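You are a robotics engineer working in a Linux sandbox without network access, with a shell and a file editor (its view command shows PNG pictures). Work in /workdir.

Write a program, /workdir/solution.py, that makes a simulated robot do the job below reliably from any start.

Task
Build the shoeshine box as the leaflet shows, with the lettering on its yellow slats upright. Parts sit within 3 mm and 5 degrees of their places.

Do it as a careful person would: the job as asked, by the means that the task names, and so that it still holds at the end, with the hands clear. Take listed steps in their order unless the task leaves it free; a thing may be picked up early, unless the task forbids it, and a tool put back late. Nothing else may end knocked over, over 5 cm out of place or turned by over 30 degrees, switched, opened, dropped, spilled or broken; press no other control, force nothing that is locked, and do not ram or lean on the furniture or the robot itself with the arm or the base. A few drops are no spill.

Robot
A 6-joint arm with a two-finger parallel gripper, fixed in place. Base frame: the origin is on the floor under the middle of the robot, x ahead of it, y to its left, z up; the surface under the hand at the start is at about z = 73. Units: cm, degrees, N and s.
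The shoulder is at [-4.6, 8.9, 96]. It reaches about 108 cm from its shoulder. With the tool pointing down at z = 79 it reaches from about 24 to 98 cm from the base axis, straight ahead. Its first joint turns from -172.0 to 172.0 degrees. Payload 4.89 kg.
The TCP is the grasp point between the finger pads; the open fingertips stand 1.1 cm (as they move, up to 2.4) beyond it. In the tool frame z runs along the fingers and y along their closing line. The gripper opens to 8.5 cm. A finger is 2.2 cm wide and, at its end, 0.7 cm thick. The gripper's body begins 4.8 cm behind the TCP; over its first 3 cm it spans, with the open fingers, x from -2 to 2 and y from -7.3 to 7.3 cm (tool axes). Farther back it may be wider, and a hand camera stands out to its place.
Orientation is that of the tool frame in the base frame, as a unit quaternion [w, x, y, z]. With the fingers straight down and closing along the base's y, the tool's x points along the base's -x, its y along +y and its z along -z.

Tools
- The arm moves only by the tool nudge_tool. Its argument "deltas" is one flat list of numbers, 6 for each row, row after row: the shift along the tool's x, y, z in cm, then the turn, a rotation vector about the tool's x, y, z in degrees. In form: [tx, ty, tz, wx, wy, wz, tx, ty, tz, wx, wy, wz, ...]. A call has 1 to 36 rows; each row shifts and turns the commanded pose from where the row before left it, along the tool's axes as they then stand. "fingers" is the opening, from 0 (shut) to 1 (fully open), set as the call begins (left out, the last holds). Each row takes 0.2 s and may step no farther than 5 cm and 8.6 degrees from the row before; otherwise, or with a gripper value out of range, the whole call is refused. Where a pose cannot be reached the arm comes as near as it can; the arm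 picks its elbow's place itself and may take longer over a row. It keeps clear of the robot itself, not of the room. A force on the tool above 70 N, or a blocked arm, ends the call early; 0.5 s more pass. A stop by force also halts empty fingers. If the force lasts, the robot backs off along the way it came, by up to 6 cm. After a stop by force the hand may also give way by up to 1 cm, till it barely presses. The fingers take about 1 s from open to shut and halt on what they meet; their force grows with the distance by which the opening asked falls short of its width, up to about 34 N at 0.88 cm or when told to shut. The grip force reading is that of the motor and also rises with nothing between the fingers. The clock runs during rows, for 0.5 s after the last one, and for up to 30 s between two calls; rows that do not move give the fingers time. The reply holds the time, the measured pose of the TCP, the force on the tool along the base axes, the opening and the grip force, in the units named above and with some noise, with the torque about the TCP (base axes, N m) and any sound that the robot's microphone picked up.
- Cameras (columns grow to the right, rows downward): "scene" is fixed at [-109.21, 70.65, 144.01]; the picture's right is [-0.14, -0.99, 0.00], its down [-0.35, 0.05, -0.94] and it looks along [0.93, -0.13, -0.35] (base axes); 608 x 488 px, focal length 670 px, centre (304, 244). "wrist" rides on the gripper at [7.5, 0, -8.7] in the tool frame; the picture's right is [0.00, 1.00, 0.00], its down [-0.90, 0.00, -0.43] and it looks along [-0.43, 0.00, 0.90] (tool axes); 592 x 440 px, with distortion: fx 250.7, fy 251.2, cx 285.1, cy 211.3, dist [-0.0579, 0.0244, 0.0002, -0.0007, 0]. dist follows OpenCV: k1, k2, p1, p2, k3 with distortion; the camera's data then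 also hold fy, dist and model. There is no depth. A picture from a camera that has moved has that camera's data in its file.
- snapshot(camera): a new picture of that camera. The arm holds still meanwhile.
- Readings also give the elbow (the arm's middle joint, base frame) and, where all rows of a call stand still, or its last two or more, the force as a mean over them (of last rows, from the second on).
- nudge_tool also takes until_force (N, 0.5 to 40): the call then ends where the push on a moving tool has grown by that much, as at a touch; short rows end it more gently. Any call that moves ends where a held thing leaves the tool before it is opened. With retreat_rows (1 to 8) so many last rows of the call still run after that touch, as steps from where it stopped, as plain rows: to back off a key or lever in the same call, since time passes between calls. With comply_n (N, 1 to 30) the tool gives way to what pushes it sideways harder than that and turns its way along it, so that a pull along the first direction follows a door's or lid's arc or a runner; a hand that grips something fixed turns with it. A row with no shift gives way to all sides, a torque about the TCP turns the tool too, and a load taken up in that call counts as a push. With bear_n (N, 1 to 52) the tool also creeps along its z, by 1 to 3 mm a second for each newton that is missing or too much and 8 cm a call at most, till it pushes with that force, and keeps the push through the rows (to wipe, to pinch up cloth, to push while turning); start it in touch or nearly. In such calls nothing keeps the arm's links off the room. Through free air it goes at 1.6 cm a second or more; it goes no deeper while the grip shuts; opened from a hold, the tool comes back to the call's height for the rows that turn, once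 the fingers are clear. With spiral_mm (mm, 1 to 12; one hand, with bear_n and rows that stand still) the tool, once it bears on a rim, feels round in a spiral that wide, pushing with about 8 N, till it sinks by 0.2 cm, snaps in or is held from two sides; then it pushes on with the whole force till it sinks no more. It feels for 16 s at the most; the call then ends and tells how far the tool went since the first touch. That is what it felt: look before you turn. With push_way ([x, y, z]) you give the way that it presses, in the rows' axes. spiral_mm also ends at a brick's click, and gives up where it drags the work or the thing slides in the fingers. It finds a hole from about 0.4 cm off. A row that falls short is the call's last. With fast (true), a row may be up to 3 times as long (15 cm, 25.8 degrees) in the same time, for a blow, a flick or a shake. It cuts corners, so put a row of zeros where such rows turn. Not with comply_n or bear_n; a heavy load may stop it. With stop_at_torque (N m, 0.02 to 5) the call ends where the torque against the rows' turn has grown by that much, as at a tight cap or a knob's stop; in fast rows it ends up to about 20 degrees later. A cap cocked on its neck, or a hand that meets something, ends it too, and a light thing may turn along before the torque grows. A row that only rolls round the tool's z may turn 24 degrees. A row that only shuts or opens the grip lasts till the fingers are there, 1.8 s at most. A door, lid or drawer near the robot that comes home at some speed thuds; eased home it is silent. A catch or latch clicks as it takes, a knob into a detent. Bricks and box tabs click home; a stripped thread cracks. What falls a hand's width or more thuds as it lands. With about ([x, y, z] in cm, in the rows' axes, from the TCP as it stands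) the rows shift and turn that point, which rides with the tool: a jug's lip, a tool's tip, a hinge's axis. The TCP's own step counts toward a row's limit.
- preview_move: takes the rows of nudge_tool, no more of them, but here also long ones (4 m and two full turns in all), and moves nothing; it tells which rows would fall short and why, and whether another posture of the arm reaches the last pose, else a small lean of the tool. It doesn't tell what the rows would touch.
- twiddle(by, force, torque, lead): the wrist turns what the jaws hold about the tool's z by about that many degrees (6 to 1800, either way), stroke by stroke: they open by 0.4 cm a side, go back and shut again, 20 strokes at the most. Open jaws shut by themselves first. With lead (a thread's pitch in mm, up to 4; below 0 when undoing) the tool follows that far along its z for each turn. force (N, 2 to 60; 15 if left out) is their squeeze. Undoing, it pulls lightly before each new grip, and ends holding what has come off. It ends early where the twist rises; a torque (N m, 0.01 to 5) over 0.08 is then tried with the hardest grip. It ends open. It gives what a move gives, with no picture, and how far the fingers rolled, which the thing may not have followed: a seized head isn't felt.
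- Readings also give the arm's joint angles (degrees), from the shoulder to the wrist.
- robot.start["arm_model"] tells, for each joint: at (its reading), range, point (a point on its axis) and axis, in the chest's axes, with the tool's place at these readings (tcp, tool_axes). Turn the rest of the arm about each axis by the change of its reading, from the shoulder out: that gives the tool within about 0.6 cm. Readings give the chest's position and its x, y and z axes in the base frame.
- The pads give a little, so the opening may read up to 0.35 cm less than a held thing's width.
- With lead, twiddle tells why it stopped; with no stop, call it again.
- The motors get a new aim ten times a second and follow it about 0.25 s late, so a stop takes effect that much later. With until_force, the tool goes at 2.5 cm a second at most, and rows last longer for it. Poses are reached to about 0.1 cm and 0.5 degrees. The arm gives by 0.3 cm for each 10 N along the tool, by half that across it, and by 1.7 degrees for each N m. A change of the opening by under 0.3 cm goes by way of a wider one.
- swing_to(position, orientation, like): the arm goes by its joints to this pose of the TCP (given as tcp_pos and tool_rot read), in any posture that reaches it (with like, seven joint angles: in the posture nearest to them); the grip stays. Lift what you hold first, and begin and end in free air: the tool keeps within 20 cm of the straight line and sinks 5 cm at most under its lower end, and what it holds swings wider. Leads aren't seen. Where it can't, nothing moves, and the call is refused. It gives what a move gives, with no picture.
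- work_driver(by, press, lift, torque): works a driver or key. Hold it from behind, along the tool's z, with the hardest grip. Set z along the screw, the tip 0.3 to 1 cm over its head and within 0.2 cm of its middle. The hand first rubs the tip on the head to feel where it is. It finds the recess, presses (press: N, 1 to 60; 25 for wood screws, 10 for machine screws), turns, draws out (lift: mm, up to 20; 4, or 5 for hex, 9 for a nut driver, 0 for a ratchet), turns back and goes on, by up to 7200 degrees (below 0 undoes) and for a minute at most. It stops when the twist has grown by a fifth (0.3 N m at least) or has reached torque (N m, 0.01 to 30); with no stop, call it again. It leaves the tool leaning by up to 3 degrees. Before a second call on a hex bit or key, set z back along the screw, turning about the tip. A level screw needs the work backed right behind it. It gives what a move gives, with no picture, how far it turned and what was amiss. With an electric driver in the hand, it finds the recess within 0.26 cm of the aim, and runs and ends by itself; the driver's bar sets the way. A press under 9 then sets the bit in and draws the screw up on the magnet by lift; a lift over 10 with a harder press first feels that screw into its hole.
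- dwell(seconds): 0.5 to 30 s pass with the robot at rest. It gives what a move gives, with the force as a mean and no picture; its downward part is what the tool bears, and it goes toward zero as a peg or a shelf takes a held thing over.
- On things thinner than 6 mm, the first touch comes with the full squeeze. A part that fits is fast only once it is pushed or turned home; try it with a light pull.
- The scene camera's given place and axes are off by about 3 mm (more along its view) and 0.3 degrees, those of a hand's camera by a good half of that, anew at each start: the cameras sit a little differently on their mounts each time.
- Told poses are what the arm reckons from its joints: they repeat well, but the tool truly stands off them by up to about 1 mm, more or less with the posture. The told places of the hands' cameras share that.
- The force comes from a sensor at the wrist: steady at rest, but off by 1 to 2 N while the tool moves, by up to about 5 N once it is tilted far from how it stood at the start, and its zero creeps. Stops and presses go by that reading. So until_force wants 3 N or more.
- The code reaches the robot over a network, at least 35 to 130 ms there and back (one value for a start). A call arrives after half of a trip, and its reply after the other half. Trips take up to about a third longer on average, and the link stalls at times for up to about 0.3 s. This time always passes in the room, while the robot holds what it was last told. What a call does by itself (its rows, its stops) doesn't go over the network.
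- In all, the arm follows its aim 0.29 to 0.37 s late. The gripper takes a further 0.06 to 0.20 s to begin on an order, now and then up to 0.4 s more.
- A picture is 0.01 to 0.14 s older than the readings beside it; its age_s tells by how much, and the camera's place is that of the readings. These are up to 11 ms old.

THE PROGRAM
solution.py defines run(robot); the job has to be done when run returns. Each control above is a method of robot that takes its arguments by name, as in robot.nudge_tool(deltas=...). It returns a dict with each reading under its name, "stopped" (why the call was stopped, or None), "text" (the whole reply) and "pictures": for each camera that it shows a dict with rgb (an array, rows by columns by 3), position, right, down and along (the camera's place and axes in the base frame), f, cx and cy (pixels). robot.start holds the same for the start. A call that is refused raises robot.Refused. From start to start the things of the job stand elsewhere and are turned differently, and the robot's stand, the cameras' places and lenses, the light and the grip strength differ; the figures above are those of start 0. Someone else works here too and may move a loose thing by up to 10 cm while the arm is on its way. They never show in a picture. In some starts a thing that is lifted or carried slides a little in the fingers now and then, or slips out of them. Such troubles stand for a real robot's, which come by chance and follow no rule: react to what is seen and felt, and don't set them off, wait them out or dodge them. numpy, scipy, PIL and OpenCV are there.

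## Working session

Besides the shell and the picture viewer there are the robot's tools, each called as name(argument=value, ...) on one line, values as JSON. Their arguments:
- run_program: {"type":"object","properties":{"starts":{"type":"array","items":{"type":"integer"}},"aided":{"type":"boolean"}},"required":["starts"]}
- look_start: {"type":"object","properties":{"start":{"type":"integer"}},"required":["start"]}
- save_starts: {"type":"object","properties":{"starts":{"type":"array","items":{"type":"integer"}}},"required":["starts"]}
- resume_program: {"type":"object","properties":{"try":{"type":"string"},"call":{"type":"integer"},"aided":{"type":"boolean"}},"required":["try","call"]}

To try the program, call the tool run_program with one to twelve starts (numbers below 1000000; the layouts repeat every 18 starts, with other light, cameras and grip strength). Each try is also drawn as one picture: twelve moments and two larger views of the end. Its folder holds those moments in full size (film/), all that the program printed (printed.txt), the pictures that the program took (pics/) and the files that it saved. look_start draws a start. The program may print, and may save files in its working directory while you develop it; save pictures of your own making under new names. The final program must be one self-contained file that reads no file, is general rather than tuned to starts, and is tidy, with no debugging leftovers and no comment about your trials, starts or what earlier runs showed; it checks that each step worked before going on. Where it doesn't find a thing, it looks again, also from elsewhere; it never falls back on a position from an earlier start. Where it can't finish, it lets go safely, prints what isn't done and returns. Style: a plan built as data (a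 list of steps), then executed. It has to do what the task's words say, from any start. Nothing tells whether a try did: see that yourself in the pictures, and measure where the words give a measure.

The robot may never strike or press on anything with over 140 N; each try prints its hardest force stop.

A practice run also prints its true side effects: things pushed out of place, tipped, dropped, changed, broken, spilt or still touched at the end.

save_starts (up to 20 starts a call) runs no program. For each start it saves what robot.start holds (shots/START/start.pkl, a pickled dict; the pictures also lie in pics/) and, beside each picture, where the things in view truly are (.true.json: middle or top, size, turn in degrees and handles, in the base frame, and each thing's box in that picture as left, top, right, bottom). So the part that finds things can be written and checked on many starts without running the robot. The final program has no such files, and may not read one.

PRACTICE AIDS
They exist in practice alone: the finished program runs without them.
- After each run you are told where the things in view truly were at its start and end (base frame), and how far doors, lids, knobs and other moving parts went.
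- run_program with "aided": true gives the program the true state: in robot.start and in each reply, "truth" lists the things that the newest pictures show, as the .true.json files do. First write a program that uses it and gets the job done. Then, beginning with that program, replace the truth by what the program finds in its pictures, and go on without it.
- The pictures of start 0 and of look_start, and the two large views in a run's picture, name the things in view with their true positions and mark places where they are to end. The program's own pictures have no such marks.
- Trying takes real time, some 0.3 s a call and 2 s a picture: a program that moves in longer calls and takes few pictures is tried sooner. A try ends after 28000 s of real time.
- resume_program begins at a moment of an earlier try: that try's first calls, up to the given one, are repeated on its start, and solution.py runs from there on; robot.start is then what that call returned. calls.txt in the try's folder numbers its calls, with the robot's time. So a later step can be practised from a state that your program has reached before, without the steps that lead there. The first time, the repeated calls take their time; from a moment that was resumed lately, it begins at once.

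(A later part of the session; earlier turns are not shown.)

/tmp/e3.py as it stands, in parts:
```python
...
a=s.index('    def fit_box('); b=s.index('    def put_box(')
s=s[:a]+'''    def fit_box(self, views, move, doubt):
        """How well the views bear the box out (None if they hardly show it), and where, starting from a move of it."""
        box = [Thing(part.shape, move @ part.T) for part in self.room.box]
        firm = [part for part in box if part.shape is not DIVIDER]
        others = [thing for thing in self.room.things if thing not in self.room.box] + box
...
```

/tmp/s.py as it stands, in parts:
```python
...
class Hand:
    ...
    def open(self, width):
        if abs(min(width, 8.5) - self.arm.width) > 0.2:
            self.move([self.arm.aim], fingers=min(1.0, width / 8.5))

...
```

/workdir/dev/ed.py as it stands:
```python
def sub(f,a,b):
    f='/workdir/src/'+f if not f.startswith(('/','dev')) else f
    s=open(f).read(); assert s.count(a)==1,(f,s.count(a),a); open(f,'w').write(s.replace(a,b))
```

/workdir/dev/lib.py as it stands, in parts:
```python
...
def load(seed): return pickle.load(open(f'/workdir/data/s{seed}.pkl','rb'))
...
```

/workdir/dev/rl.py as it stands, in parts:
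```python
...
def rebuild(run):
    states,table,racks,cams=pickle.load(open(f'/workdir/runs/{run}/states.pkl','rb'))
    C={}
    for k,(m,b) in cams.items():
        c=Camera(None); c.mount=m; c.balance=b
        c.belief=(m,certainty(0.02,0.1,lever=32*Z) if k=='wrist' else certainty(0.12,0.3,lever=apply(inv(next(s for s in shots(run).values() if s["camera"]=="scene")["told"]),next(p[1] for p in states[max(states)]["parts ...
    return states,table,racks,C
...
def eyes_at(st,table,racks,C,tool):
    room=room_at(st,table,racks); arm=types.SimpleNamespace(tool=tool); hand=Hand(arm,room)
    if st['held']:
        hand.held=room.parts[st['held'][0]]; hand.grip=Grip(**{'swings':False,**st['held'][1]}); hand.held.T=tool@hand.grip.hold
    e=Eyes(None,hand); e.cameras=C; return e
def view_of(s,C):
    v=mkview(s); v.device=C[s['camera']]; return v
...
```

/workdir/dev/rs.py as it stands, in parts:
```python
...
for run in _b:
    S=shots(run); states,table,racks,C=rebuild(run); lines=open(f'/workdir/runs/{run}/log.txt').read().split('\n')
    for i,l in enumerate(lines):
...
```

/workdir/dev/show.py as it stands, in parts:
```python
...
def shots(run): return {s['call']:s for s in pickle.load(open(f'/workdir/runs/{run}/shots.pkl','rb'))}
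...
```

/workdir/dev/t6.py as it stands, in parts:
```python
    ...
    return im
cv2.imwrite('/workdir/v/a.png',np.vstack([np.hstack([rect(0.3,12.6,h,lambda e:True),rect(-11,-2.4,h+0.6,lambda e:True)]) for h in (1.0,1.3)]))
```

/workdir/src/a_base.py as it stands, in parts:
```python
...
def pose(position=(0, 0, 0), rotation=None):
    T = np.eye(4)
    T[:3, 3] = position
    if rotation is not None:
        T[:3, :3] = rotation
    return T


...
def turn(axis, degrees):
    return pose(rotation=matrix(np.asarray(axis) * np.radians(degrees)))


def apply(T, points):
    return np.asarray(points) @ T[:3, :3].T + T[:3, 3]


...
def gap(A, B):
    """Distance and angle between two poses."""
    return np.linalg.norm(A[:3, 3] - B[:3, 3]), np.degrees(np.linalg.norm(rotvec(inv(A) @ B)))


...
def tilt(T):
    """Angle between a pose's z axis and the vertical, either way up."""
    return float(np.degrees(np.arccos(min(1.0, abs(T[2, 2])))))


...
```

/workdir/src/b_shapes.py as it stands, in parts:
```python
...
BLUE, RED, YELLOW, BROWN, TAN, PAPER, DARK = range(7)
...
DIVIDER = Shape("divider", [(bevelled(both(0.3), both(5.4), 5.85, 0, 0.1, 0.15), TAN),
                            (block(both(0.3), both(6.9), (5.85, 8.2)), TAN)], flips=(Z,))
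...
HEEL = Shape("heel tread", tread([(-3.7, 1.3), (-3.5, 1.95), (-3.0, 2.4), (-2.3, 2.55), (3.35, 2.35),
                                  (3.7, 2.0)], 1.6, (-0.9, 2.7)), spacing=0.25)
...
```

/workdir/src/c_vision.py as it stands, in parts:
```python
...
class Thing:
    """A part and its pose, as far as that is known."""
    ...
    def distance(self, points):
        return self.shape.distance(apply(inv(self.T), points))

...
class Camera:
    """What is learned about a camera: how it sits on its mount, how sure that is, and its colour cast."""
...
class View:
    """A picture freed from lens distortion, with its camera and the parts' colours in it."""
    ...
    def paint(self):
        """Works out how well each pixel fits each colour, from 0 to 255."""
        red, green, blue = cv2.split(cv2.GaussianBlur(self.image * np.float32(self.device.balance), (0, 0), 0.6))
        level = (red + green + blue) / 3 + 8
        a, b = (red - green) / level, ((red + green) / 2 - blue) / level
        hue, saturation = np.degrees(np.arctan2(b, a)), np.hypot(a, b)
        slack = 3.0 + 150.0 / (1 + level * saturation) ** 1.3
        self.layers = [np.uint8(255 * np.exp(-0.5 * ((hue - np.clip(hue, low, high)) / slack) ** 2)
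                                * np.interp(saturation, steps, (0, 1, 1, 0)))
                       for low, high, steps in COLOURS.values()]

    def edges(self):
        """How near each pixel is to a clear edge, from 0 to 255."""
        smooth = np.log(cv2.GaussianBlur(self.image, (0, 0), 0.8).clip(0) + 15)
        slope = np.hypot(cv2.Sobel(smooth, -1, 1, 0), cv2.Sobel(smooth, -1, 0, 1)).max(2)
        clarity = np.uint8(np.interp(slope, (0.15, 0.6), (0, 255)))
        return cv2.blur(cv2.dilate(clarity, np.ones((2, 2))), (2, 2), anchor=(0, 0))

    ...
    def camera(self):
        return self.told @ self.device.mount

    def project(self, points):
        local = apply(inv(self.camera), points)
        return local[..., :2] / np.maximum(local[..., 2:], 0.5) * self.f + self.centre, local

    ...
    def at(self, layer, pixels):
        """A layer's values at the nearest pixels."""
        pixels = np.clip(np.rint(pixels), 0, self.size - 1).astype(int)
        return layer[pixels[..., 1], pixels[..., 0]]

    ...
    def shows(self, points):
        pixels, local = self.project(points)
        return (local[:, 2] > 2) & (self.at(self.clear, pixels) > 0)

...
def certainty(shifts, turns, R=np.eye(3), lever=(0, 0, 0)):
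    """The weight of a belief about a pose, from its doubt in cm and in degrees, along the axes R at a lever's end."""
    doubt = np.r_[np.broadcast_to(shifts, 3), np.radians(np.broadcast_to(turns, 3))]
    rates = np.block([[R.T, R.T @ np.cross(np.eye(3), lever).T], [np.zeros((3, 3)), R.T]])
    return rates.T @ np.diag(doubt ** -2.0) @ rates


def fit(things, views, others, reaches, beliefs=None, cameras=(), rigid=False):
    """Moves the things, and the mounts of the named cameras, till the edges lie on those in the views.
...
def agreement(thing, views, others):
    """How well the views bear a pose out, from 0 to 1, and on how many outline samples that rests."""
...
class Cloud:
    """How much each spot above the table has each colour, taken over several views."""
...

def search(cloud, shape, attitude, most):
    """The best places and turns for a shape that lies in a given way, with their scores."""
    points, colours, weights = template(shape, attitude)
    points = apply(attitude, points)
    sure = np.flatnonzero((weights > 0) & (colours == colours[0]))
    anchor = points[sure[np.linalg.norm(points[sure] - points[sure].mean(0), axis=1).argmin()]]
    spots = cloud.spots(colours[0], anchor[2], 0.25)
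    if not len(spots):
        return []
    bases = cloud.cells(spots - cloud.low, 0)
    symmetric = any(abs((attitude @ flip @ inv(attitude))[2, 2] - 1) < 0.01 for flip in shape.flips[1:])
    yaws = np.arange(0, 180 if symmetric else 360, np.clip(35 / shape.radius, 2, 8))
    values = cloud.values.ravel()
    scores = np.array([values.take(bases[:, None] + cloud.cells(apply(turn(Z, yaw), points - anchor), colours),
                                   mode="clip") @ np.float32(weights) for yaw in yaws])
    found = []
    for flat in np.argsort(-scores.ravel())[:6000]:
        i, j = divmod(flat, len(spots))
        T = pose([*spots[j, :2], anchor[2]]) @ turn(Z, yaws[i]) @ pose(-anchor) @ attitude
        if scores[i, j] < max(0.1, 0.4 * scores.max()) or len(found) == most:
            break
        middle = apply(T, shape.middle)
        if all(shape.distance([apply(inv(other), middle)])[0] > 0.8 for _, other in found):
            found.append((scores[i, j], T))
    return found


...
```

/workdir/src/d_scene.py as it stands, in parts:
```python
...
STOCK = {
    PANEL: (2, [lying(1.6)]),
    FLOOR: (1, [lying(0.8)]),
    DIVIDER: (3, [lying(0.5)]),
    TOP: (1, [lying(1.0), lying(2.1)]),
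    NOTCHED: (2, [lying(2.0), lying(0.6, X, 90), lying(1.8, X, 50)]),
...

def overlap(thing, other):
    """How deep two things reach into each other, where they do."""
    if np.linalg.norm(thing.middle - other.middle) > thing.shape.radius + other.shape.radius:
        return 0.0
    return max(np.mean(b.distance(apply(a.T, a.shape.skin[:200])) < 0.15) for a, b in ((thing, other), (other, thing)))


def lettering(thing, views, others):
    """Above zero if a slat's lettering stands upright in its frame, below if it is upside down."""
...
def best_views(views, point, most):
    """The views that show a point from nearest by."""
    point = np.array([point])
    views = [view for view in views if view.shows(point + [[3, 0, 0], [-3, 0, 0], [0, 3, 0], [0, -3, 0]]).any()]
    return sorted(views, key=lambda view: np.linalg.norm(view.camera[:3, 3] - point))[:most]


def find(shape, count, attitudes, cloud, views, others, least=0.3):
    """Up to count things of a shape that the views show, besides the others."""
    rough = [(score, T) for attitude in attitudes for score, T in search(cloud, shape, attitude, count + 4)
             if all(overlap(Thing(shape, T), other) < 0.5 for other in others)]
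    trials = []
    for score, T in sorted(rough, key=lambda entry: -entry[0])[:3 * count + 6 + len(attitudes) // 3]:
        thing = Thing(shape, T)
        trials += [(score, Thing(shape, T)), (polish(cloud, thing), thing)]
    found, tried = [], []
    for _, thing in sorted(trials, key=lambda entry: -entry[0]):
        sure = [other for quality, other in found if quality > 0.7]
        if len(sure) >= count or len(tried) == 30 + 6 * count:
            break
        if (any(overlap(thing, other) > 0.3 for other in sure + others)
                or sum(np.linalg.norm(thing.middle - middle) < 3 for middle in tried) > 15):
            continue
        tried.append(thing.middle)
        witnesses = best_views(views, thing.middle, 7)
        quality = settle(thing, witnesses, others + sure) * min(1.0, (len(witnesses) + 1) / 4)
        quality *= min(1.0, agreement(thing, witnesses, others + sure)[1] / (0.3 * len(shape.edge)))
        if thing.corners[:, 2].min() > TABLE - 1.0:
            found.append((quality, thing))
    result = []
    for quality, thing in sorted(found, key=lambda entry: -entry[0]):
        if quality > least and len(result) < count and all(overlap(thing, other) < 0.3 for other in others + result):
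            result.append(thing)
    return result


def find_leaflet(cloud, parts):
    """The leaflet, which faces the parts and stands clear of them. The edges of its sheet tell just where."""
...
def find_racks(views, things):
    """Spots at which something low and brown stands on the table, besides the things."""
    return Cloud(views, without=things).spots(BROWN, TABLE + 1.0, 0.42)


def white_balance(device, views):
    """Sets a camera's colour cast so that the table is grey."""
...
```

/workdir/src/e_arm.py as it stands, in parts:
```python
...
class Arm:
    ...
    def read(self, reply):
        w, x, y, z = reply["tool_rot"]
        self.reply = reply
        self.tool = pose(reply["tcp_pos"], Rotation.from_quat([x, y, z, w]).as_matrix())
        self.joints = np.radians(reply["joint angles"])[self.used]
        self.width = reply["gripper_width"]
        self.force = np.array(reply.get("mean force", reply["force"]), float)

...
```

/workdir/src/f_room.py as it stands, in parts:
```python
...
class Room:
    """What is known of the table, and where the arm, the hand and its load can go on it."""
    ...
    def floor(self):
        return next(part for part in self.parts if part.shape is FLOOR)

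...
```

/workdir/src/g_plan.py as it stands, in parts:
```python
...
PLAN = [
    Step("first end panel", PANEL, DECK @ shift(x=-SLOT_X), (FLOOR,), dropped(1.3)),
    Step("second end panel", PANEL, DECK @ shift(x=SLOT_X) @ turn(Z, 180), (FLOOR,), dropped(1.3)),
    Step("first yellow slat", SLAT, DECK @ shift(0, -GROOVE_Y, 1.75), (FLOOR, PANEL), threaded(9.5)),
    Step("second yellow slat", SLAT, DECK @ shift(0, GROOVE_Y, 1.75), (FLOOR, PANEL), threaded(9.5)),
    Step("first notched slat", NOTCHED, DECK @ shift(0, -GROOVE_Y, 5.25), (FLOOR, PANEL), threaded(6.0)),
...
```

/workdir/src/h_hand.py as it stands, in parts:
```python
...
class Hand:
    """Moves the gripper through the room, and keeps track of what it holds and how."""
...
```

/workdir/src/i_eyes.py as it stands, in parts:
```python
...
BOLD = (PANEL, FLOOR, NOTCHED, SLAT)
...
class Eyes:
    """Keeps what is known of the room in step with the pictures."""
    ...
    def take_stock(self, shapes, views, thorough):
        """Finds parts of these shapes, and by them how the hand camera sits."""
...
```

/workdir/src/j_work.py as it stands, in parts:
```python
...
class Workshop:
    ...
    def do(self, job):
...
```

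```bash
cd /workdir && cat > dev/rc.py <<'E'
# views from a clean run's pictures: lib
import sys,glob,json,os,time,pickle,types
for f in sorted(glob.glob('/workdir/src/*.py')): exec(compile(open(f).read(),f,'exec'))
np.set_printoptions(precision=2,suppress=True,linewidth=200)
MOUNT=pose([7.5,0,-8.7],Rotation.from_matrix(np.transpose([[0,1,0],[-0.9,0,-0.43],[-0.43,0,0.9]])).as_matrix())
def pics(run,camera='wrist'):
    return {int(os.path.basename(f).split('_')[0]):f for f in sorted(glob.glob(f'/workdir/runs/{run}/pics/*_{camera}.png'))}
def load_view(f,device,width=8.5):
    J=json.load(open(f[:-3]+'json')); J['rgb']=cv2.imread(f)[...,::-1].copy()
    told=pose(J['position'],Rotation.from_matrix(np.transpose([J['right'],J['down'],J['along']])).as_matrix())
    return View(J,device,told@inv(MOUNT),width)
E
cat > /tmp/a.py <<'E'
exec(open('/workdir/dev/rc.py').read())
P=pics('028_start131'); cam=Camera(certainty(0.3,0.2))
views=[load_view(f,cam) for k,f in sorted(P.items()) if 0<k<=50]
white_balance(cam,views[:11]); [v.paint() for v in views]; print(cam.balance,len(views))
p=np.array([[33.3,85.4,74.5]]); tiles=[]
for i,v in enumerate(views):
    if v.shows(p)[0]:
        px=v.project(p)[0][0]; d=np.linalg.norm(v.camera[:3,3]-p)
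        crop=lambda a:cv2.resize(cv2.getRectSubPix(a,(70,70),tuple(px)),None,fx=2,fy=2,interpolation=cv2.INTER_CUBIC)
        im=crop(np.uint8(v.image.clip(0,255))); print(i,round(d),im.mean().round(),v.image.mean().round())
        g=lambda a:np.dstack([crop(a)]*3)
        tiles.append(np.vstack([im[...,::-1],np.uint8(np.clip(im[...,::-1]*3.,0,255)),g(v.layers[TAN]),g(v.layers[DARK]),g(v.edges())]))
cv2.imwrite('/workdir/v/a.png',np.hstack(tiles[:10]))
E
python3 /tmp/a.py
```

```text
[0.96 0.99 1.05] 19
1 69 35.0 72.0
2 60 31.0 73.0
4 57 30.0 70.0
5 43 28.0 57.0
10 47 31.0 68.0
12 40 27.0 64.0
14 81 46.0 65.0
```

View /workdir/v/a.png

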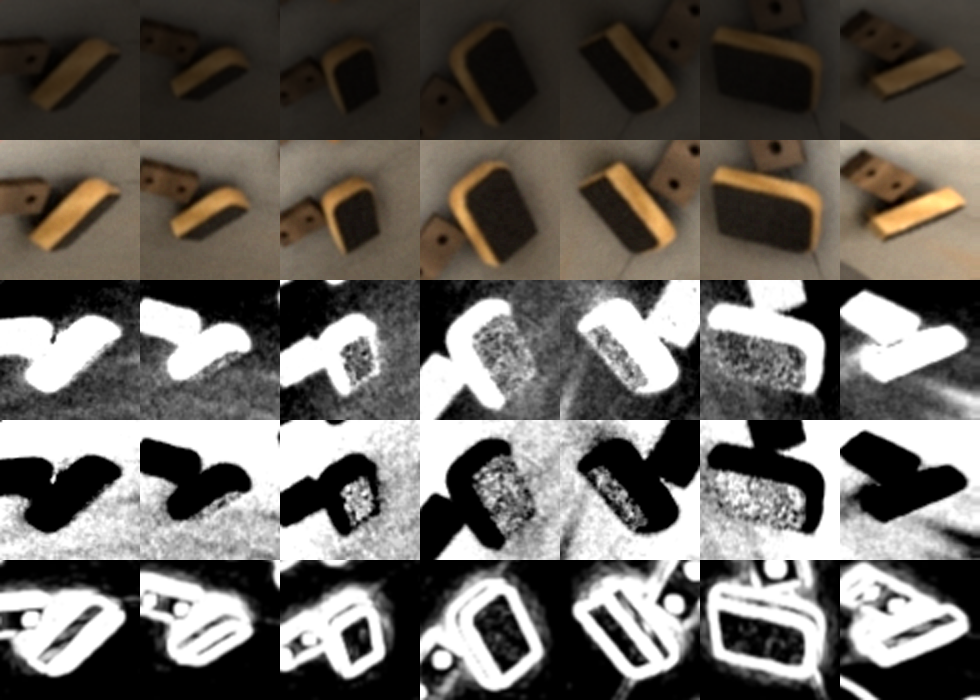

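```bash
cd /workdir && cat > /tmp/b.py <<'E'
exec(open('/workdir/dev/rc.py').read())
P=pics('028_start131'); cam=Camera(certainty(0.3,0.2))
views=[load_view(f,cam) for k,f in sorted(P.items()) if 0<k<=50]
white_balance(cam,views[:11]); [v.paint() for v in views]
p=np.array([33.3,85.4,74.5])
for vs in (views[:11],views):
    cloud=Cloud(vs)
    for att in STOCK[HEEL][1]:
        print([(round(float(s),2),apply(T,HEEL.middle).round(0).tolist()) for s,T in search(cloud,HEEL,att,5)])
    near=Cloud(vs,p[:2]-8,p[:2]+8)
    for att in STOCK[HEEL][1]:
        print('near',[(round(float(s),2),apply(T,HEEL.middle).round(0).tolist()) for s,T in search(near,HEEL,att,2)])
    f=find(HEEL,1,STOCK[HEEL][1],near,vs,[],0.0)
    for t in f:
        w=best_views(vs,t.middle,7); print('found',t.middle,tilt(t.T),agreement(t,w,[]),[np.round(agreement(t,[v],[]),2) for v in w])
v=views[5]; px=v.project(np.array([p+[0,0,0.9],p+[8,0,-1.5],p+[-6,0,-1.5]]))[0]
print(v.at(cv2.blur(v.image,(5,5)),px)*cam.balance)
E
python3 /tmp/b.py; ls dev; sed -n 1,40p dev/rv.py
```

```text
[(0.59, [51.0, 70.0, 74.0]), (0.51, [29.0, 64.0, 74.0]), (0.48, [48.0, 67.0, 74.0]), (0.48, [24.0, 58.0, 74.0]), (0.48, [101.0, 74.0, 74.0])]
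[(0.59, [51.0, 70.0, 75.0]), (0.5, [31.0, 66.0, 75.0]), (0.49, [101.0, 65.0, 75.0]), (0.47, [74.0, 35.0, 75.0]), (0.47, [48.0, 66.0, 75.0])]
[(0.59, [49.0, 71.0, 74.0]), (0.54, [31.0, 65.0, 74.0]), (0.52, [67.0, 56.0, 74.0]), (0.51, [24.0, 61.0, 74.0]), (0.5, [31.0, 70.0, 74.0])]
[(0.65, [49.0, 67.0, 74.0]), (0.58, [51.0, 70.0, 74.0]), (0.56, [30.0, 64.0, 74.0]), (0.55, [41.0, 52.0, 74.0]), (0.54, [37.0, 64.0, 74.0])]
near [(0.36, [39.0, 82.0, 74.0]), (0.35, [34.0, 85.0, 74.0])]
near [(0.33, [39.0, 82.0, 75.0]), (0.32, [33.0, 86.0, 75.0])]
near [(0.46, [33.0, 85.0, 74.0]), (0.46, [38.0, 81.0, 74.0])]
near [(0.52, [38.0, 82.0, 74.0]), (0.46, [34.0, 86.0, 74.0])]
found [33.56 85.37 74.62] 25.66000795903405 (np.float64(0.5059640188204254), 671) [array([ 0.52, 18.  ]), array([  0.61, 152.  ]), array([  0.24, 117.  ]), array([  0.5, 134. ]), array([  0.53, 119.  ]), array([  0.46, 131.  ])]
[(0.57, [51.0, 70.0, 74.0]), (0.48, [25.0, 58.0, 74.0]), (0.47, [48.0, 67.0, 74.0]), (0.47, [30.0, 65.0, 74.0]), (0.45, [27.0, 49.0, 74.0])]
[(0.56, [51.0, 70.0, 75.0]), (0.49, [25.0, 58.0, 75.0]), (0.47, [30.0, 64.0, 75.0]), (0.47, [48.0, 66.0, 75.0]), (0.45, [74.0, 35.0, 75.0])]
[(0.6, [49.0, 71.0, 74.0]), (0.55, [25.0, 58.0, 74.0]), (0.52, [31.0, 65.0, 74.0]), (0.5, [34.0, 85.0, 74.0]), (0.49, [67.0, 56.0, 74.0])]
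[(0.65, [49.0, 67.0, 74.0]), (0.59, [49.0, 71.0, 74.0]), (0.56, [37.0, 64.0, 74.0]), (0.54, [41.0, 52.0, 74.0]), (0.53, [30.0, 64.0, 74.0])]
near [(0.38, [33.0, 85.0, 74.0]), (0.36, [39.0, 82.0, 74.0])]
near [(0.35, [33.0, 86.0, 75.0]), (0.33, [38.0, 82.0, 75.0])]
near [(0.49, [33.0, 85.0, 74.0]), (0.46, [38.0, 81.0, 74.0])]
near [(0.52, [38.0, 81.0, 74.0]), (0.48, [34.0, 86.0, 74.0])]
found [33.53 85.39 74.6 ] 26.171424416266937 (np.float64(0.4790962367018354), 915) [array([  0.43, 130.  ]), array([  0.6, 152. ]), array([  0.22, 118.  ]), array([  0.53, 134.  ]), array([  0.52, 120.  ]), array([  0.46, 131.  ]), array([  0.35, 130.  ])]
[[ 9.68  8.43  6.71]
 [37.88 35.   31.68]
 [42.1  39.95 36.62]]
b1.py
b2.py
build.sh
c1.py
c2.py
c3.py
check.py
colstat.py
d1.py
debug.py
det.py
detall.sh
drop.py
e1.py
e2.py
ed.py
end023.txt
end027.txt
end028.txt
exlib.py
fit0.py
g1.py
g2.py
g3.py
g4.py
g5.py
g6.py
g7.py
lg.sh
lib.py
mkref.py
mkresume.py
mont.py
ortho.py
plot.py
r_sits.py
rb.py
rb2.py
rc.py
resume.py
ri.py
rl.py
rp.py
rs.py
rv.py
rv2.py
rv3.py
show.py
t1.py
t2.py
t3.py
t4.py
t5.py
t6.py
t7.py
t8.py
walls.py
# replays the survey: rv.py RUN...
import sys; _b=sys.argv[1:]; sys.argv=['x','lib']
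exec(open('/workdir/dev/rl.py').read())
for run in _b:
    try:
        S=shots(run); states,table,racks,C=rebuild(run)
    except Exception as ex:
        continue
    calls=sorted(S); first=next(c for c in calls if S[c]['camera']=='scene')
    if first>45 or first<15: continue
    old=states[calls[calls.index(first)+1]]
    arm=types.SimpleNamespace(tool=None,base=np.array([-4.6,8.9])); room=Room(arm); e=Eyes(None,Hand(arm,room))
    wr=[c for c in calls if c<first]; batches=[wr[:11],wr[11:]]; used=[]; V=[]
    def sweep(st):
        used.append(1); v=[view_of(S[c],e.cameras) for c in batches[len(used)-1]]; V.extend(v); return v
    e.sweep=sweep; e.look=lambda cam: view_of(S[first],e.cameras)
    _f=find_leaflet0 if 'find_leaflet0' in globals() else find_leaflet
    t=time.time(); e.survey(); out=[]
    for p in room.parts+[room.leaflet]:
        if p.lost: out.append('LOST '+p.shape.name); continue
        olds=[Thing(p.shape,q[1]) for q in old['parts'] if q[0]==p.shape.name and q[1] is not None] or [Thing(LEAFLET,old['leaflet'])]
        o=min(olds,key=lambda o:np.linalg.norm(o.middle-p.middle)); d=np.linalg.norm(o.middle-p.middle); a=min(gap(o.T@f,p.T)[1] for f in p.shape.flips)
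        q=agreement(p,best_views(V,p.middle,7),room.things)[0]
        if p.shape is LEAFLET:
            if d>1.2 or a>3: out.append(f'leaflet d={d:.1f} a={a:.0f}')
        elif d>0.2 or a>3 or q<1.25*SURE[p.shape]: out.append(f'{p.shape.name} {p.middle.round(1)} d={d:.2f} a={a:.0f} q={q:.2f}')
    print(run,len(used),f'{time.time()-t:.0f}s',out,flush=True)
    if os.environ.get('V'):
        cv2.imwrite('/workdir/v/show.png',mont([draw(v,room.things,1) for v in V],4,0.8))
```

```bash
cd /workdir && grep -n "divider" runs/023_start102/log.txt | grep -v confirm | head -20 | cut -c1-170; awk '/third divider JOB/,/top board JOB/' runs/023_start102/log.txt | cut -c1-170; sed -n 1,30p dev/show.py
```

```text
76:[299] first divider JOB insert divider [58.1 37.4 77.6] tilt 0 cost 2.3 w 0.6 2.6 slant 0 1s
85:[335]   sits first divider True [(0.73, 82), (0.9, 60)] [ 0.01 -0.06  0.01] [-0.4  0.  -0.6]
86:[335] second divider JOB insert divider [61.5 34.1 77.6] tilt 0 cost 2.3 w 0.6 2.6 slant 0 1s
94:[372]   sits second divider True [(0.8, 93), (0.9, 59)] [ 0.1  -0.04 -0.01] [-0.8  0.7  0.2]
95:[372] third divider JOB insert divider [64.9 30.6 77.6] tilt 0 cost 0.0 w 0.6 2.6 slant 0 0s
103:[407]   sits third divider True [(0.68, 84), (0.86, 45)] [ 0.12 -0.08  0.05] [-0.4  0.2 -0. ]
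138:[522]   sits first divider True [(0.61, 23), (0.7, 61), (0.47, 32), (0.65, 57), (0.88, 60)] [-0.08  0.03  0.07] [-0.4  0.4 -0.9]
139:[522]   sits second divider True [(0.5, 33), (0.66, 57), (0.66, 23), (0.74, 58), (0.89, 60)] [ 0.08 -0.    0.06] [ 0.2  0.2 -0.3]
140:[522]   sits third divider True [(0.5, 28), (0.65, 57), (0.66, 23), (0.7, 60), (0.88, 60)] [ 0.15 -0.05  0.07] [-0.1  0.2 -0.3]
[372] third divider JOB insert divider [64.9 30.6 77.6] tilt 0 cost 0.0 w 0.6 2.6 slant 0 0s
[377]   confirm divider [(0.75, 83)] [-0.02  0.    0.01] [-0.  -0.1  0.2]
[380]   confirm divider [(0.73, 82)] [-0.    0.    0.01] [-0. -0. -0.]
[384]   closed 0.61 [ 1.46 -1.05 -0.17] [ 0.04 -0.02  0.07]
[387]   load [(0.42, 39), (0.85, 93)] [ 0.01 -0.    0.04] [-0.  -0.1 -0. ] bite 2.43
[393]   load [(0.58, 40), (0.88, 54)] [0.01 0.   0.02] [-0.  0. -0.] bite 2.41
[400]   press 0.07 [-1.91 -0.95 12.82] [-0.09, 0.06, -0.05]
[403]   load [(0.68, 32), (0.0, 0)] [ 1.23  0.   -0.22] [ 0.   0.7 -0. ] bite 2.63
[407]   sits third divider True [(0.68, 84), (0.86, 45)] [ 0.12 -0.08  0.05] [-0.4  0.2 -0. ]
[407] top board JOB insert top board [-2.8 77.8 73.7] tilt 0 cost 0.8 w 5.6 7.6 slant 0 0s
# usage: show.py RUN call [call ...]  -> v/show.png with the believed poses drawn
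exec(open('/workdir/dev/lib.py').read())
SH=dict(SHAPES,leaflet=LEAFLET)
def mkview(s):
    v=View.__new__(View); v.device=Camera(None); v.device.mount=s['mount']; v.device.balance=s['balance']
    v.tool,v.width,v.told,v.f,v.centre=s['tool'],s['width'],s['told'],s['f'],s['centre']
    v.lens=np.array([[v.f,0,v.centre[0]],[0,v.f,v.centre[1]],[0,0,1]])
    v.image=cv2.imdecode(s['jpg'],1).astype(np.float32); v.size=np.array(v.image.shape[1::-1])
    v.clear=np.unpackbits(s['clear'])[:v.size.prod()].reshape(v.size[::-1]); v.paint(); return v
def shots(run): return {s['call']:s for s in pickle.load(open(f'/workdir/runs/{run}/shots.pkl','rb'))}
def things_of(s): return [Thing(SH[n],T) for n,T,h in s['things']]
if __name__=='__main__':
    S=shots(sys.argv[1]); ims=[]; args=sys.argv[2:]
    plain='-p' in args; zoom='-z' in args; args=[a for a in args if a[0]!='-']
    if not args: print([(c,s['camera'][0]) for c,s in S.items()]); sys.exit()
    for a in args:
        c=min(S,key=lambda c:abs(c-int(a))); s=S[c]; v=mkview(s)
        im=draw(v,[] if plain else things_of(s),scale=3 if zoom else 2)
        if s['camera']=='scene':
            u,w=(v.project(s['tool'][:3,3]-[0,0,8])[0]*(3 if zoom else 2)).astype(int); u=np.clip(u,240,im.shape[1]-240); w=np.clip(w,180,im.shape[0]-180)
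            im=im[w-180:w+180,u-240:u+240]
        elif zoom:
            u,w=(v.project(apply(s['tool'],[0,0,4]))[0]*3).astype(int); w=np.clip(w,345,im.shape[0]-345); im=im[w-345:w+345,u-460:u+460]
        im=cv2.resize(im,(800,600) if len(args)<5 else (600,450),interpolation=cv2.INTER_AREA)
        cv2.putText(im,str(c),(5,25),0,0.8,(0,255,255),2); ims.append(im)
    n=2 if len(ims)<5 else 3; n=min(n,len(ims))
    while len(ims)%n: ims.append(ims[0]*0)
    cv2.imwrite('/workdir/v/show.png',np.vstack([np.hstack(ims[i:i+n]) for i in range(0,len(ims),n)]))
```

```bash
cd /workdir && python3 dev/show.py 023_start102 392 402 406 365 -z && python3 -c "
import cv2; im=cv2.imread('/workdir/v/show.png'); cv2.imwrite('/workdir/v/show.png',cv2.resize(im,None,fx=.85,fy=.85,interpolation=cv2.INTER_AREA))"
```

```text
(no output)
```

View /workdir/v/show.png

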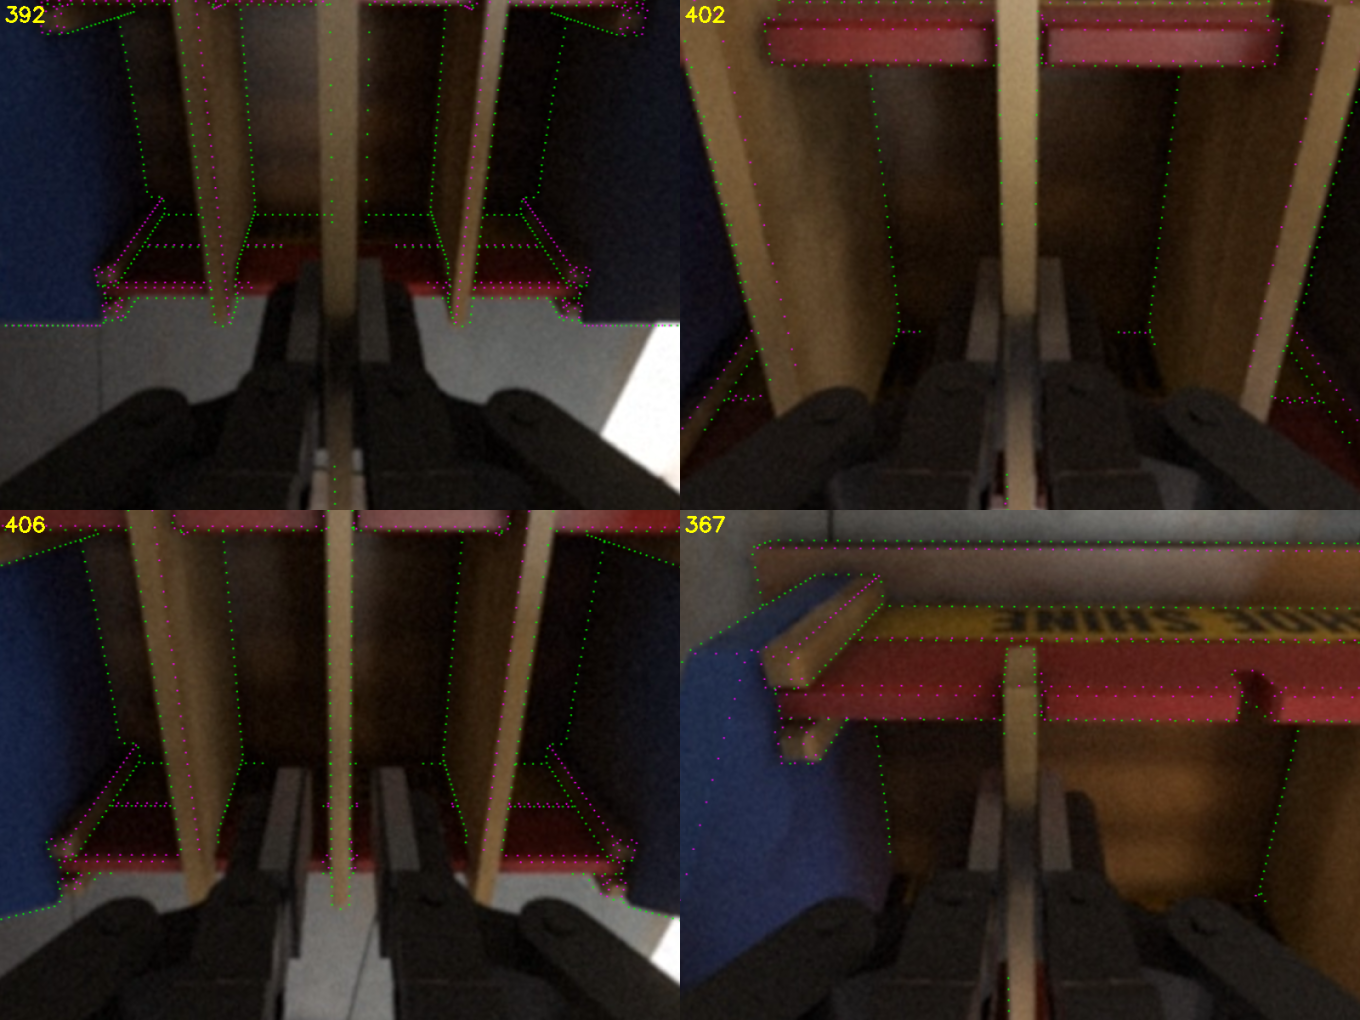

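```bash
cd /workdir && cat > dev/g8.py <<'E'
import sys; sys.argv=['x','lib']
exec(open('/workdir/dev/rl.py').read())
import re
from scipy.optimize import least_squares
SEAT={'P':[(s*10.6,0) for s in (-1,1)],'Y':[(0,s*6.05) for s in (-1,1)],'N':[(0,s*6.05) for s in (-1,1)]}
def truth(line):
    head,rest=line.split('|'); run,fx,fy,fa=head.split(); fx,fy,fa=map(float,(fx,fy,fa))
    items=[(i.split()[0],np.array(i.split()[1:],float)) for i in rest.split(';')]
    def errs(p):
        c,s=np.cos(np.radians(p[2])),np.sin(np.radians(p[2])); R=np.array([[c,-s],[s,c]])
        return [min(((v[:2]-p[:2])@R-q for q in SEAT[k]),key=np.linalg.norm) for k,v in items if k in SEAT]
    r=least_squares(lambda p:np.r_[(p[:2]-[fx,fy])/0.03,(p[2]-fa)/0.3,np.concatenate(errs(p))/0.06],[fx,fy,fa]).x
    return run,pose([r[0],r[1],73.8])@turn(Z,r[2]),[v[:3] for k,v in items if k=='D']
rows=[]
for line in open('/workdir/dev/end023.txt'):
    run,F,Ds=truth(line); S=shots(run); states,table,racks,C=rebuild(run); calls=sorted(S)
    log=open(f'/workdir/runs/{run}/log.txt').read()
    for step in PLAN[6:9]:
        m=re.findall(r'\[(\d+)\]   sits '+step.name,log); c=int(m[0]); i=calls.index(c)
        after,held,hov=calls[i-1],calls[i-3],calls[i-5]
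        if not states[held]['held']: print('skip',run,step.name); continue
        e=eyes_at(states[held],table,racks,C,S[held]['tool']); room=e.room; part=e.hand.held
        Ft=min((F,F@turn(Z,180)),key=lambda T:gap(T,room.floor.T)[1])
        ty=min((apply(inv(Ft@step.seat),d) for d in Ds),key=lambda p:abs(p[0]))[1]
        out=[ty]; hold=e.hand.grip.hold
        out.append(apply(inv(room.floor.T@step.seat),part.middle)[1])
        for k,both_,T0 in ((held,0,part.T),(held,1,part.T),(after,0,None),(after,1,None)):
            for cam in C.values(): cam.mount=cam.belief[0]
            views=[view_of(S[k],C)]+[view_of(S[k+1],C)]*both_
            seat=e.seat(step,views[:1]); T=T0 if T0 is not None else seat
            t=Thing(DIVIDER,T); others=[o for o in room.things if o is not part]
            fit([t],views,others,(6,4,2.5,1.5),{t:(T,certainty((0.1,0.25,0.05),0.4,T[:3,:3]))},[C['scene']]*both_)
            out.append(apply(inv(seat),t.middle)[1])
        sign=np.sign(S[held]['tool'][:3,0]@(Ft[:3,1])); rows.append(np.r_[np.array(out)*sign,hold[0,3]])
        print(run,step.name[:5],np.round(rows[-1],2),'seat-floor',round(apply(inv(room.floor.T@step.seat),seat[:3,3])[1],2))
R=np.array(rows); print('mean',R.mean(0)); print('std',R.std(0)); print('resid mean',(R[:,1:6]-R[:,:1]).mean(0),'std',(R[:,1:6]-R[:,:1]).std(0))
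E
python3 dev/g8.py
```

```text
023_start94 first [-0.01  0.06  0.01  0.01 -0.03 -0.04 -3.41] seat-floor 0.02
023_start94 secon [-0.08  0.   -0.07 -0.08 -0.05 -0.05 -3.54] seat-floor -0.02
023_start94 third [-0.04 -0.07  0.05  0.05 -0.06 -0.08 -0.19] seat-floor 0.05
023_start95 first [ 0.13  0.13  0.15  0.15  0.13  0.06 -3.35] seat-floor -0.01
023_start95 secon [ 0.16  0.1   0.12  0.12  0.1   0.1  -3.38] seat-floor -0.02
023_start95 third [-0.1  -0.02 -0.02 -0.03 -0.07 -0.08 -0.02] seat-floor -0.01
023_start96 first [-0.01  0.05  0.08  0.08  0.06  0.08 -3.28] seat-floor 0.04
023_start96 secon [ 0.01  0.07  0.1   0.13  0.08  0.15 -3.46] seat-floor -0.02
023_start96 third [ 0.03  0.06  0.09  0.09  0.08  0.09 -0.05] seat-floor -0.03
023_start97 first [ 0.01  0.06  0.09  0.08  0.09  0.02 -3.22] seat-floor 0.01
023_start97 secon [-0.14 -0.13 -0.1  -0.09 -0.1  -0.08 -3.15] seat-floor 0.03
023_start97 third [ 0.1   0.08  0.12  0.12  0.05  0.04 -0.02] seat-floor 0.01
023_start98 first [-0.01 -0.01  0.03  0.02 -0.03 -0.03 -3.25] seat-floor 0.01
023_start98 secon [-0.19 -0.1  -0.14 -0.14 -0.1  -0.1  -3.27] seat-floor 0.01
023_start98 third [ 0.13  0.13  0.15  0.15  0.09  0.08 -0.02] seat-floor 0.0
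023_start99 first [ 0.11  0.09  0.24  0.24  0.15  0.17 -3.33] seat-floor -0.01
023_start99 secon [ 0.05  0.    0.06  0.06  0.11  0.16 -3.29] seat-floor -0.02
023_start99 third [0.08 0.06 0.03 0.15 0.14 0.15 0.02] seat-floor 0.01
023_start100 first [ 0.03  0.02  0.09  0.09  0.01  0.   -3.29] seat-floor -0.03
023_start100 secon [ 0.03  0.04  0.12  0.11  0.07  0.05 -3.34] seat-floor -0.01
023_start100 third [ 0.03  0.03  0.06  0.07 -0.03  0.   -0.02] seat-floor 0.0
023_start101 first [ 0.06  0.07  0.09  0.09  0.08  0.04 -3.54] seat-floor 0.02
023_start101 secon [ 0.05  0.1   0.08  0.08  0.06  0.07 -3.05] seat-floor -0.02
023_start101 third [ 0.1   0.1   0.09  0.08  0.05  0.05 -0.1 ] seat-floor -0.03
023_start102 first [-0.03 -0.02  0.02  0.02  0.06  0.06 -3.31] seat-floor -0.01
023_start102 secon [ 0.07  0.06  0.04  0.04  0.14  0.13 -3.26] seat-floor 0.02
023_start102 third [ 0.2   0.07  0.04  0.04  0.09  0.12 -0.02] seat-floor 0.01
023_start103 first [-0.03 -0.01  0.02  0.02  0.02  0.04 -3.34] seat-floor -0.0
023_start103 secon [ 0.03 -0.02  0.07  0.17  0.11  0.16 -3.4 ] seat-floor 0.04
023_start103 third [ 0.07  0.12  0.16  0.16  0.15  0.16 -0.04] seat-floor 0.0
023_start104 first [-0.06 -0.04  0.02  0.02  0.03  0.02 -3.37] seat-floor 0.03
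023_start104 secon [-0.03  0.    0.03  0.02  0.02  0.02 -3.21] seat-floor -0.02
023_start104 third [-0.02 -0.01  0.09  0.09  0.05  0.04  0.1 ] seat-floor 0.02
023_start105 first [ 0.11  0.08  0.13  0.12  0.12  0.04 -3.28] seat-floor -0.01
023_start105 secon [-0.05 -0.09  0.05  0.03  0.15 -0.04 -3.23] seat-floor -0.02
023_start105 third [ 0.06 -0.05  0.1   0.1   0.06  0.05  0.09] seat-floor 0.01
mean [ 0.023  0.028  0.063  0.068  0.053  0.046 -2.218]
std [0.081 0.065 0.071 0.075 0.07  0.075 1.556]
resid mean [0.005 0.04  0.045 0.03  0.023] std [0.049 0.053 0.055 0.059 0.061]
```

```bash
cd /workdir && cat > dev/rv4.py <<'E'
# replays the first sweep of runs from their pictures: rv4.py OUT RUN...
import sys; OUT,*RUNS=sys.argv[1:]
exec(open('/workdir/dev/rc.py').read())
cv2.setNumThreads(1)
res={}
for run in RUNS:
    run=run.split('/')[-1]; P=pics(run); Sc=pics(run,'scene'); first=min(k for k in Sc if k>0)
    wr=[k for k in sorted(P) if 0<k<first]
    arm=types.SimpleNamespace(tool=None,base=np.array([-4.6,8.9])); room=Room(arm); e=Eyes(None,Hand(arm,room)); cam=e.cameras['wrist']
    views=[load_view(P[k],cam) for k in wr[:11]]; t=time.process_time()
    white_balance(cam,views); e.take_stock(BOLD,views,False)
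    room.leaflet=find_leaflet(Cloud(views),room.things); e.take_stock(STOCK,views,False)
    dt=time.process_time()-t
    racks=find_racks(views,room.things)
    res[run]=dict(parts=[(p.shape.name,None if p.lost else p.T,0 if p.lost else agreement(p,best_views(views,p.middle,7),room.things)[0]) for p in room.parts],
        leaflet=room.leaflet.T,racks=len(racks),dt=dt,level=np.median(views[5].image))
    print(run,f'{dt:.0f}s',[p.shape.name for p in room.parts+[room.leaflet] if p.lost],flush=True)
pickle.dump(res,open(OUT,'wb'))
E
cat > dev/rv4.sh <<'E'
#!/bin/sh
# rv4.sh TAG
export OMP_NUM_THREADS=1 OPENBLAS_NUM_THREADS=1
python3 dev/rv4.py /tmp/$1_a.pkl runs/023_* runs/027_* > /tmp/$1_a.txt 2>&1 &
python3 dev/rv4.py /tmp/$1_b.pkl runs/025_* runs/028_* > /tmp/$1_b.txt 2>&1
wait; cat /tmp/$1_a.txt /tmp/$1_b.txt | grep -v '\[\]'
E
time sh dev/rv4.sh old; head -3 /tmp/old_a.txt
```

```text
Still running in the background as job /tmp/bash_jobs.1000/cd4c8ee511e4 (pid 12482).
```

```bash
cd /workdir && cat /tmp/old_a.txt /tmp/old_b.txt | tail -50 | cut -c1-100 | awk '{printf "%s | ",$0} END{print ""}'; python3 - <<'E'
exec(open('dev/ed.py').read())
sub('c_vision.py','level = (red + green + blue) / 3 + 8','level = (red + green + blue) / 3 + 18')
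sub('c_vision.py','''def search(cloud, shape, attitude, most):
    """The best places and turns for a shape that lies in a given way, with their scores."""''',
'''def search(cloud, shape, attitude, most, others=()):
    """The best places and turns, beside the other things, for a shape that lies in a given way; with their scores."""''')
sub('c_vision.py','''    found = []
    for flat in np.argsort(-scores.ravel())[:6000]:''','''    found, taken = [], []
    for flat in np.argsort(-scores.ravel())[:6000]:''')
sub('c_vision.py','''        if all(shape.distance([apply(inv(other), middle)])[0] > 0.8 for _, other in found):
            found.append((scores[i, j], T))
''','''        if all(other.distance([middle])[0] > 0.8 for other in taken):
            taken.append(Thing(shape, T))
            if all(overlap(taken[-1], other) < 0.5 for other in others):
                found.append((scores[i, j], T))
''')
ov='''def overlap(thing, other):
    """How deep two things reach into each other, where they do."""
    if np.linalg.norm(thing.middle - other.middle) > thing.shape.radius + other.shape.radius:
        return 0.0
    return max(np.mean(b.distance(apply(a.T, a.shape.skin[:200])) < 0.15) for a, b in ((thing, other), (other, thing)))


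'''
sub('d_scene.py',ov,'')
sub('c_vision.py','def search(cloud,',ov+'def search(cloud,')
sub('d_scene.py','''    rough = [(score, T) for attitude in attitudes for score, T in search(cloud, shape, attitude, count + 4)
             if all(overlap(Thing(shape, T), other) < 0.5 for other in others)]
    trials = []
    for score, T in sorted(rough, key=lambda entry: -entry[0])[:3 * count + 6 + len(attitudes) // 3]:''',
'''    small = shape.radius < 7 and len(attitudes) < 10
    rough = [entry for attitude in attitudes
             for entry in search(cloud, shape, attitude, count + 4 + 7 * small, others)]
    trials = []
    for score, T in sorted(rough, key=lambda entry: -entry[0])[:3 * count + 6 + len(attitudes) // 3 + 20 * small]:''')
E
python3 -c "
exec(open('/workdir/dev/rc.py').read())
print([(s.name,round(s.radius,1)) for s in STOCK])"
```

```text
023_start100 18s [] | 023_start101 22s [] | 023_start102 30s [] | 023_start103 30s [] | 023_start104 17s [] | 023_start105 20s [] | 023_start94 17s [] | 023_start95 19s [] | 023_start96 21s [] | 023_start97 27s [] | 023_start98 26s [] | 023_start99 26s [] | 027_start118 18s [] | 027_start119 21s [] | 027_start120 21s [] | 027_start121 29s [] | 027_start122 23s [] | 027_start123 18s [] | 027_start124 19s [] | 027_start125 21s [] | 027_start126 16s [] | 027_start127 19s [] | 027_start128 26s [] | 027_start129 19s [] | 025_start106 19s [] | 025_start107 18s [] | 025_start108 23s [] | 025_start109 22s [] | 025_start110 22s [] | 025_start111 21s [] | 025_start112 20s [] | 025_start113 17s [] | 025_start114 17s [] | 025_start115 17s [] | 025_start116 21s [] | 025_start117 21s [] | 028_start130 23s [] | 028_start131 24s ['heel tread'] | 028_start132 22s [] | 028_start133 20s [] | 028_start134 23s [] | 028_start135 18s [] | 028_start136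 17s [] | 028_start137 28s [] | 028_start138 21s [] | 028_start139 20s [] | 028_start140 18s [] | 028_start141 20s [] | 
[('end panel', np.float64(10.1)), ('floor board', np.float64(15.8)), ('divider', np.float64(8.0)), ('top board', np.float64(13.1)), ('notched slat', np.float64(10.5)), ('yellow slat', np.float64(10.5)), ('sole tread', np.float64(5.7)), ('heel tread', np.float64(4.4))]
```

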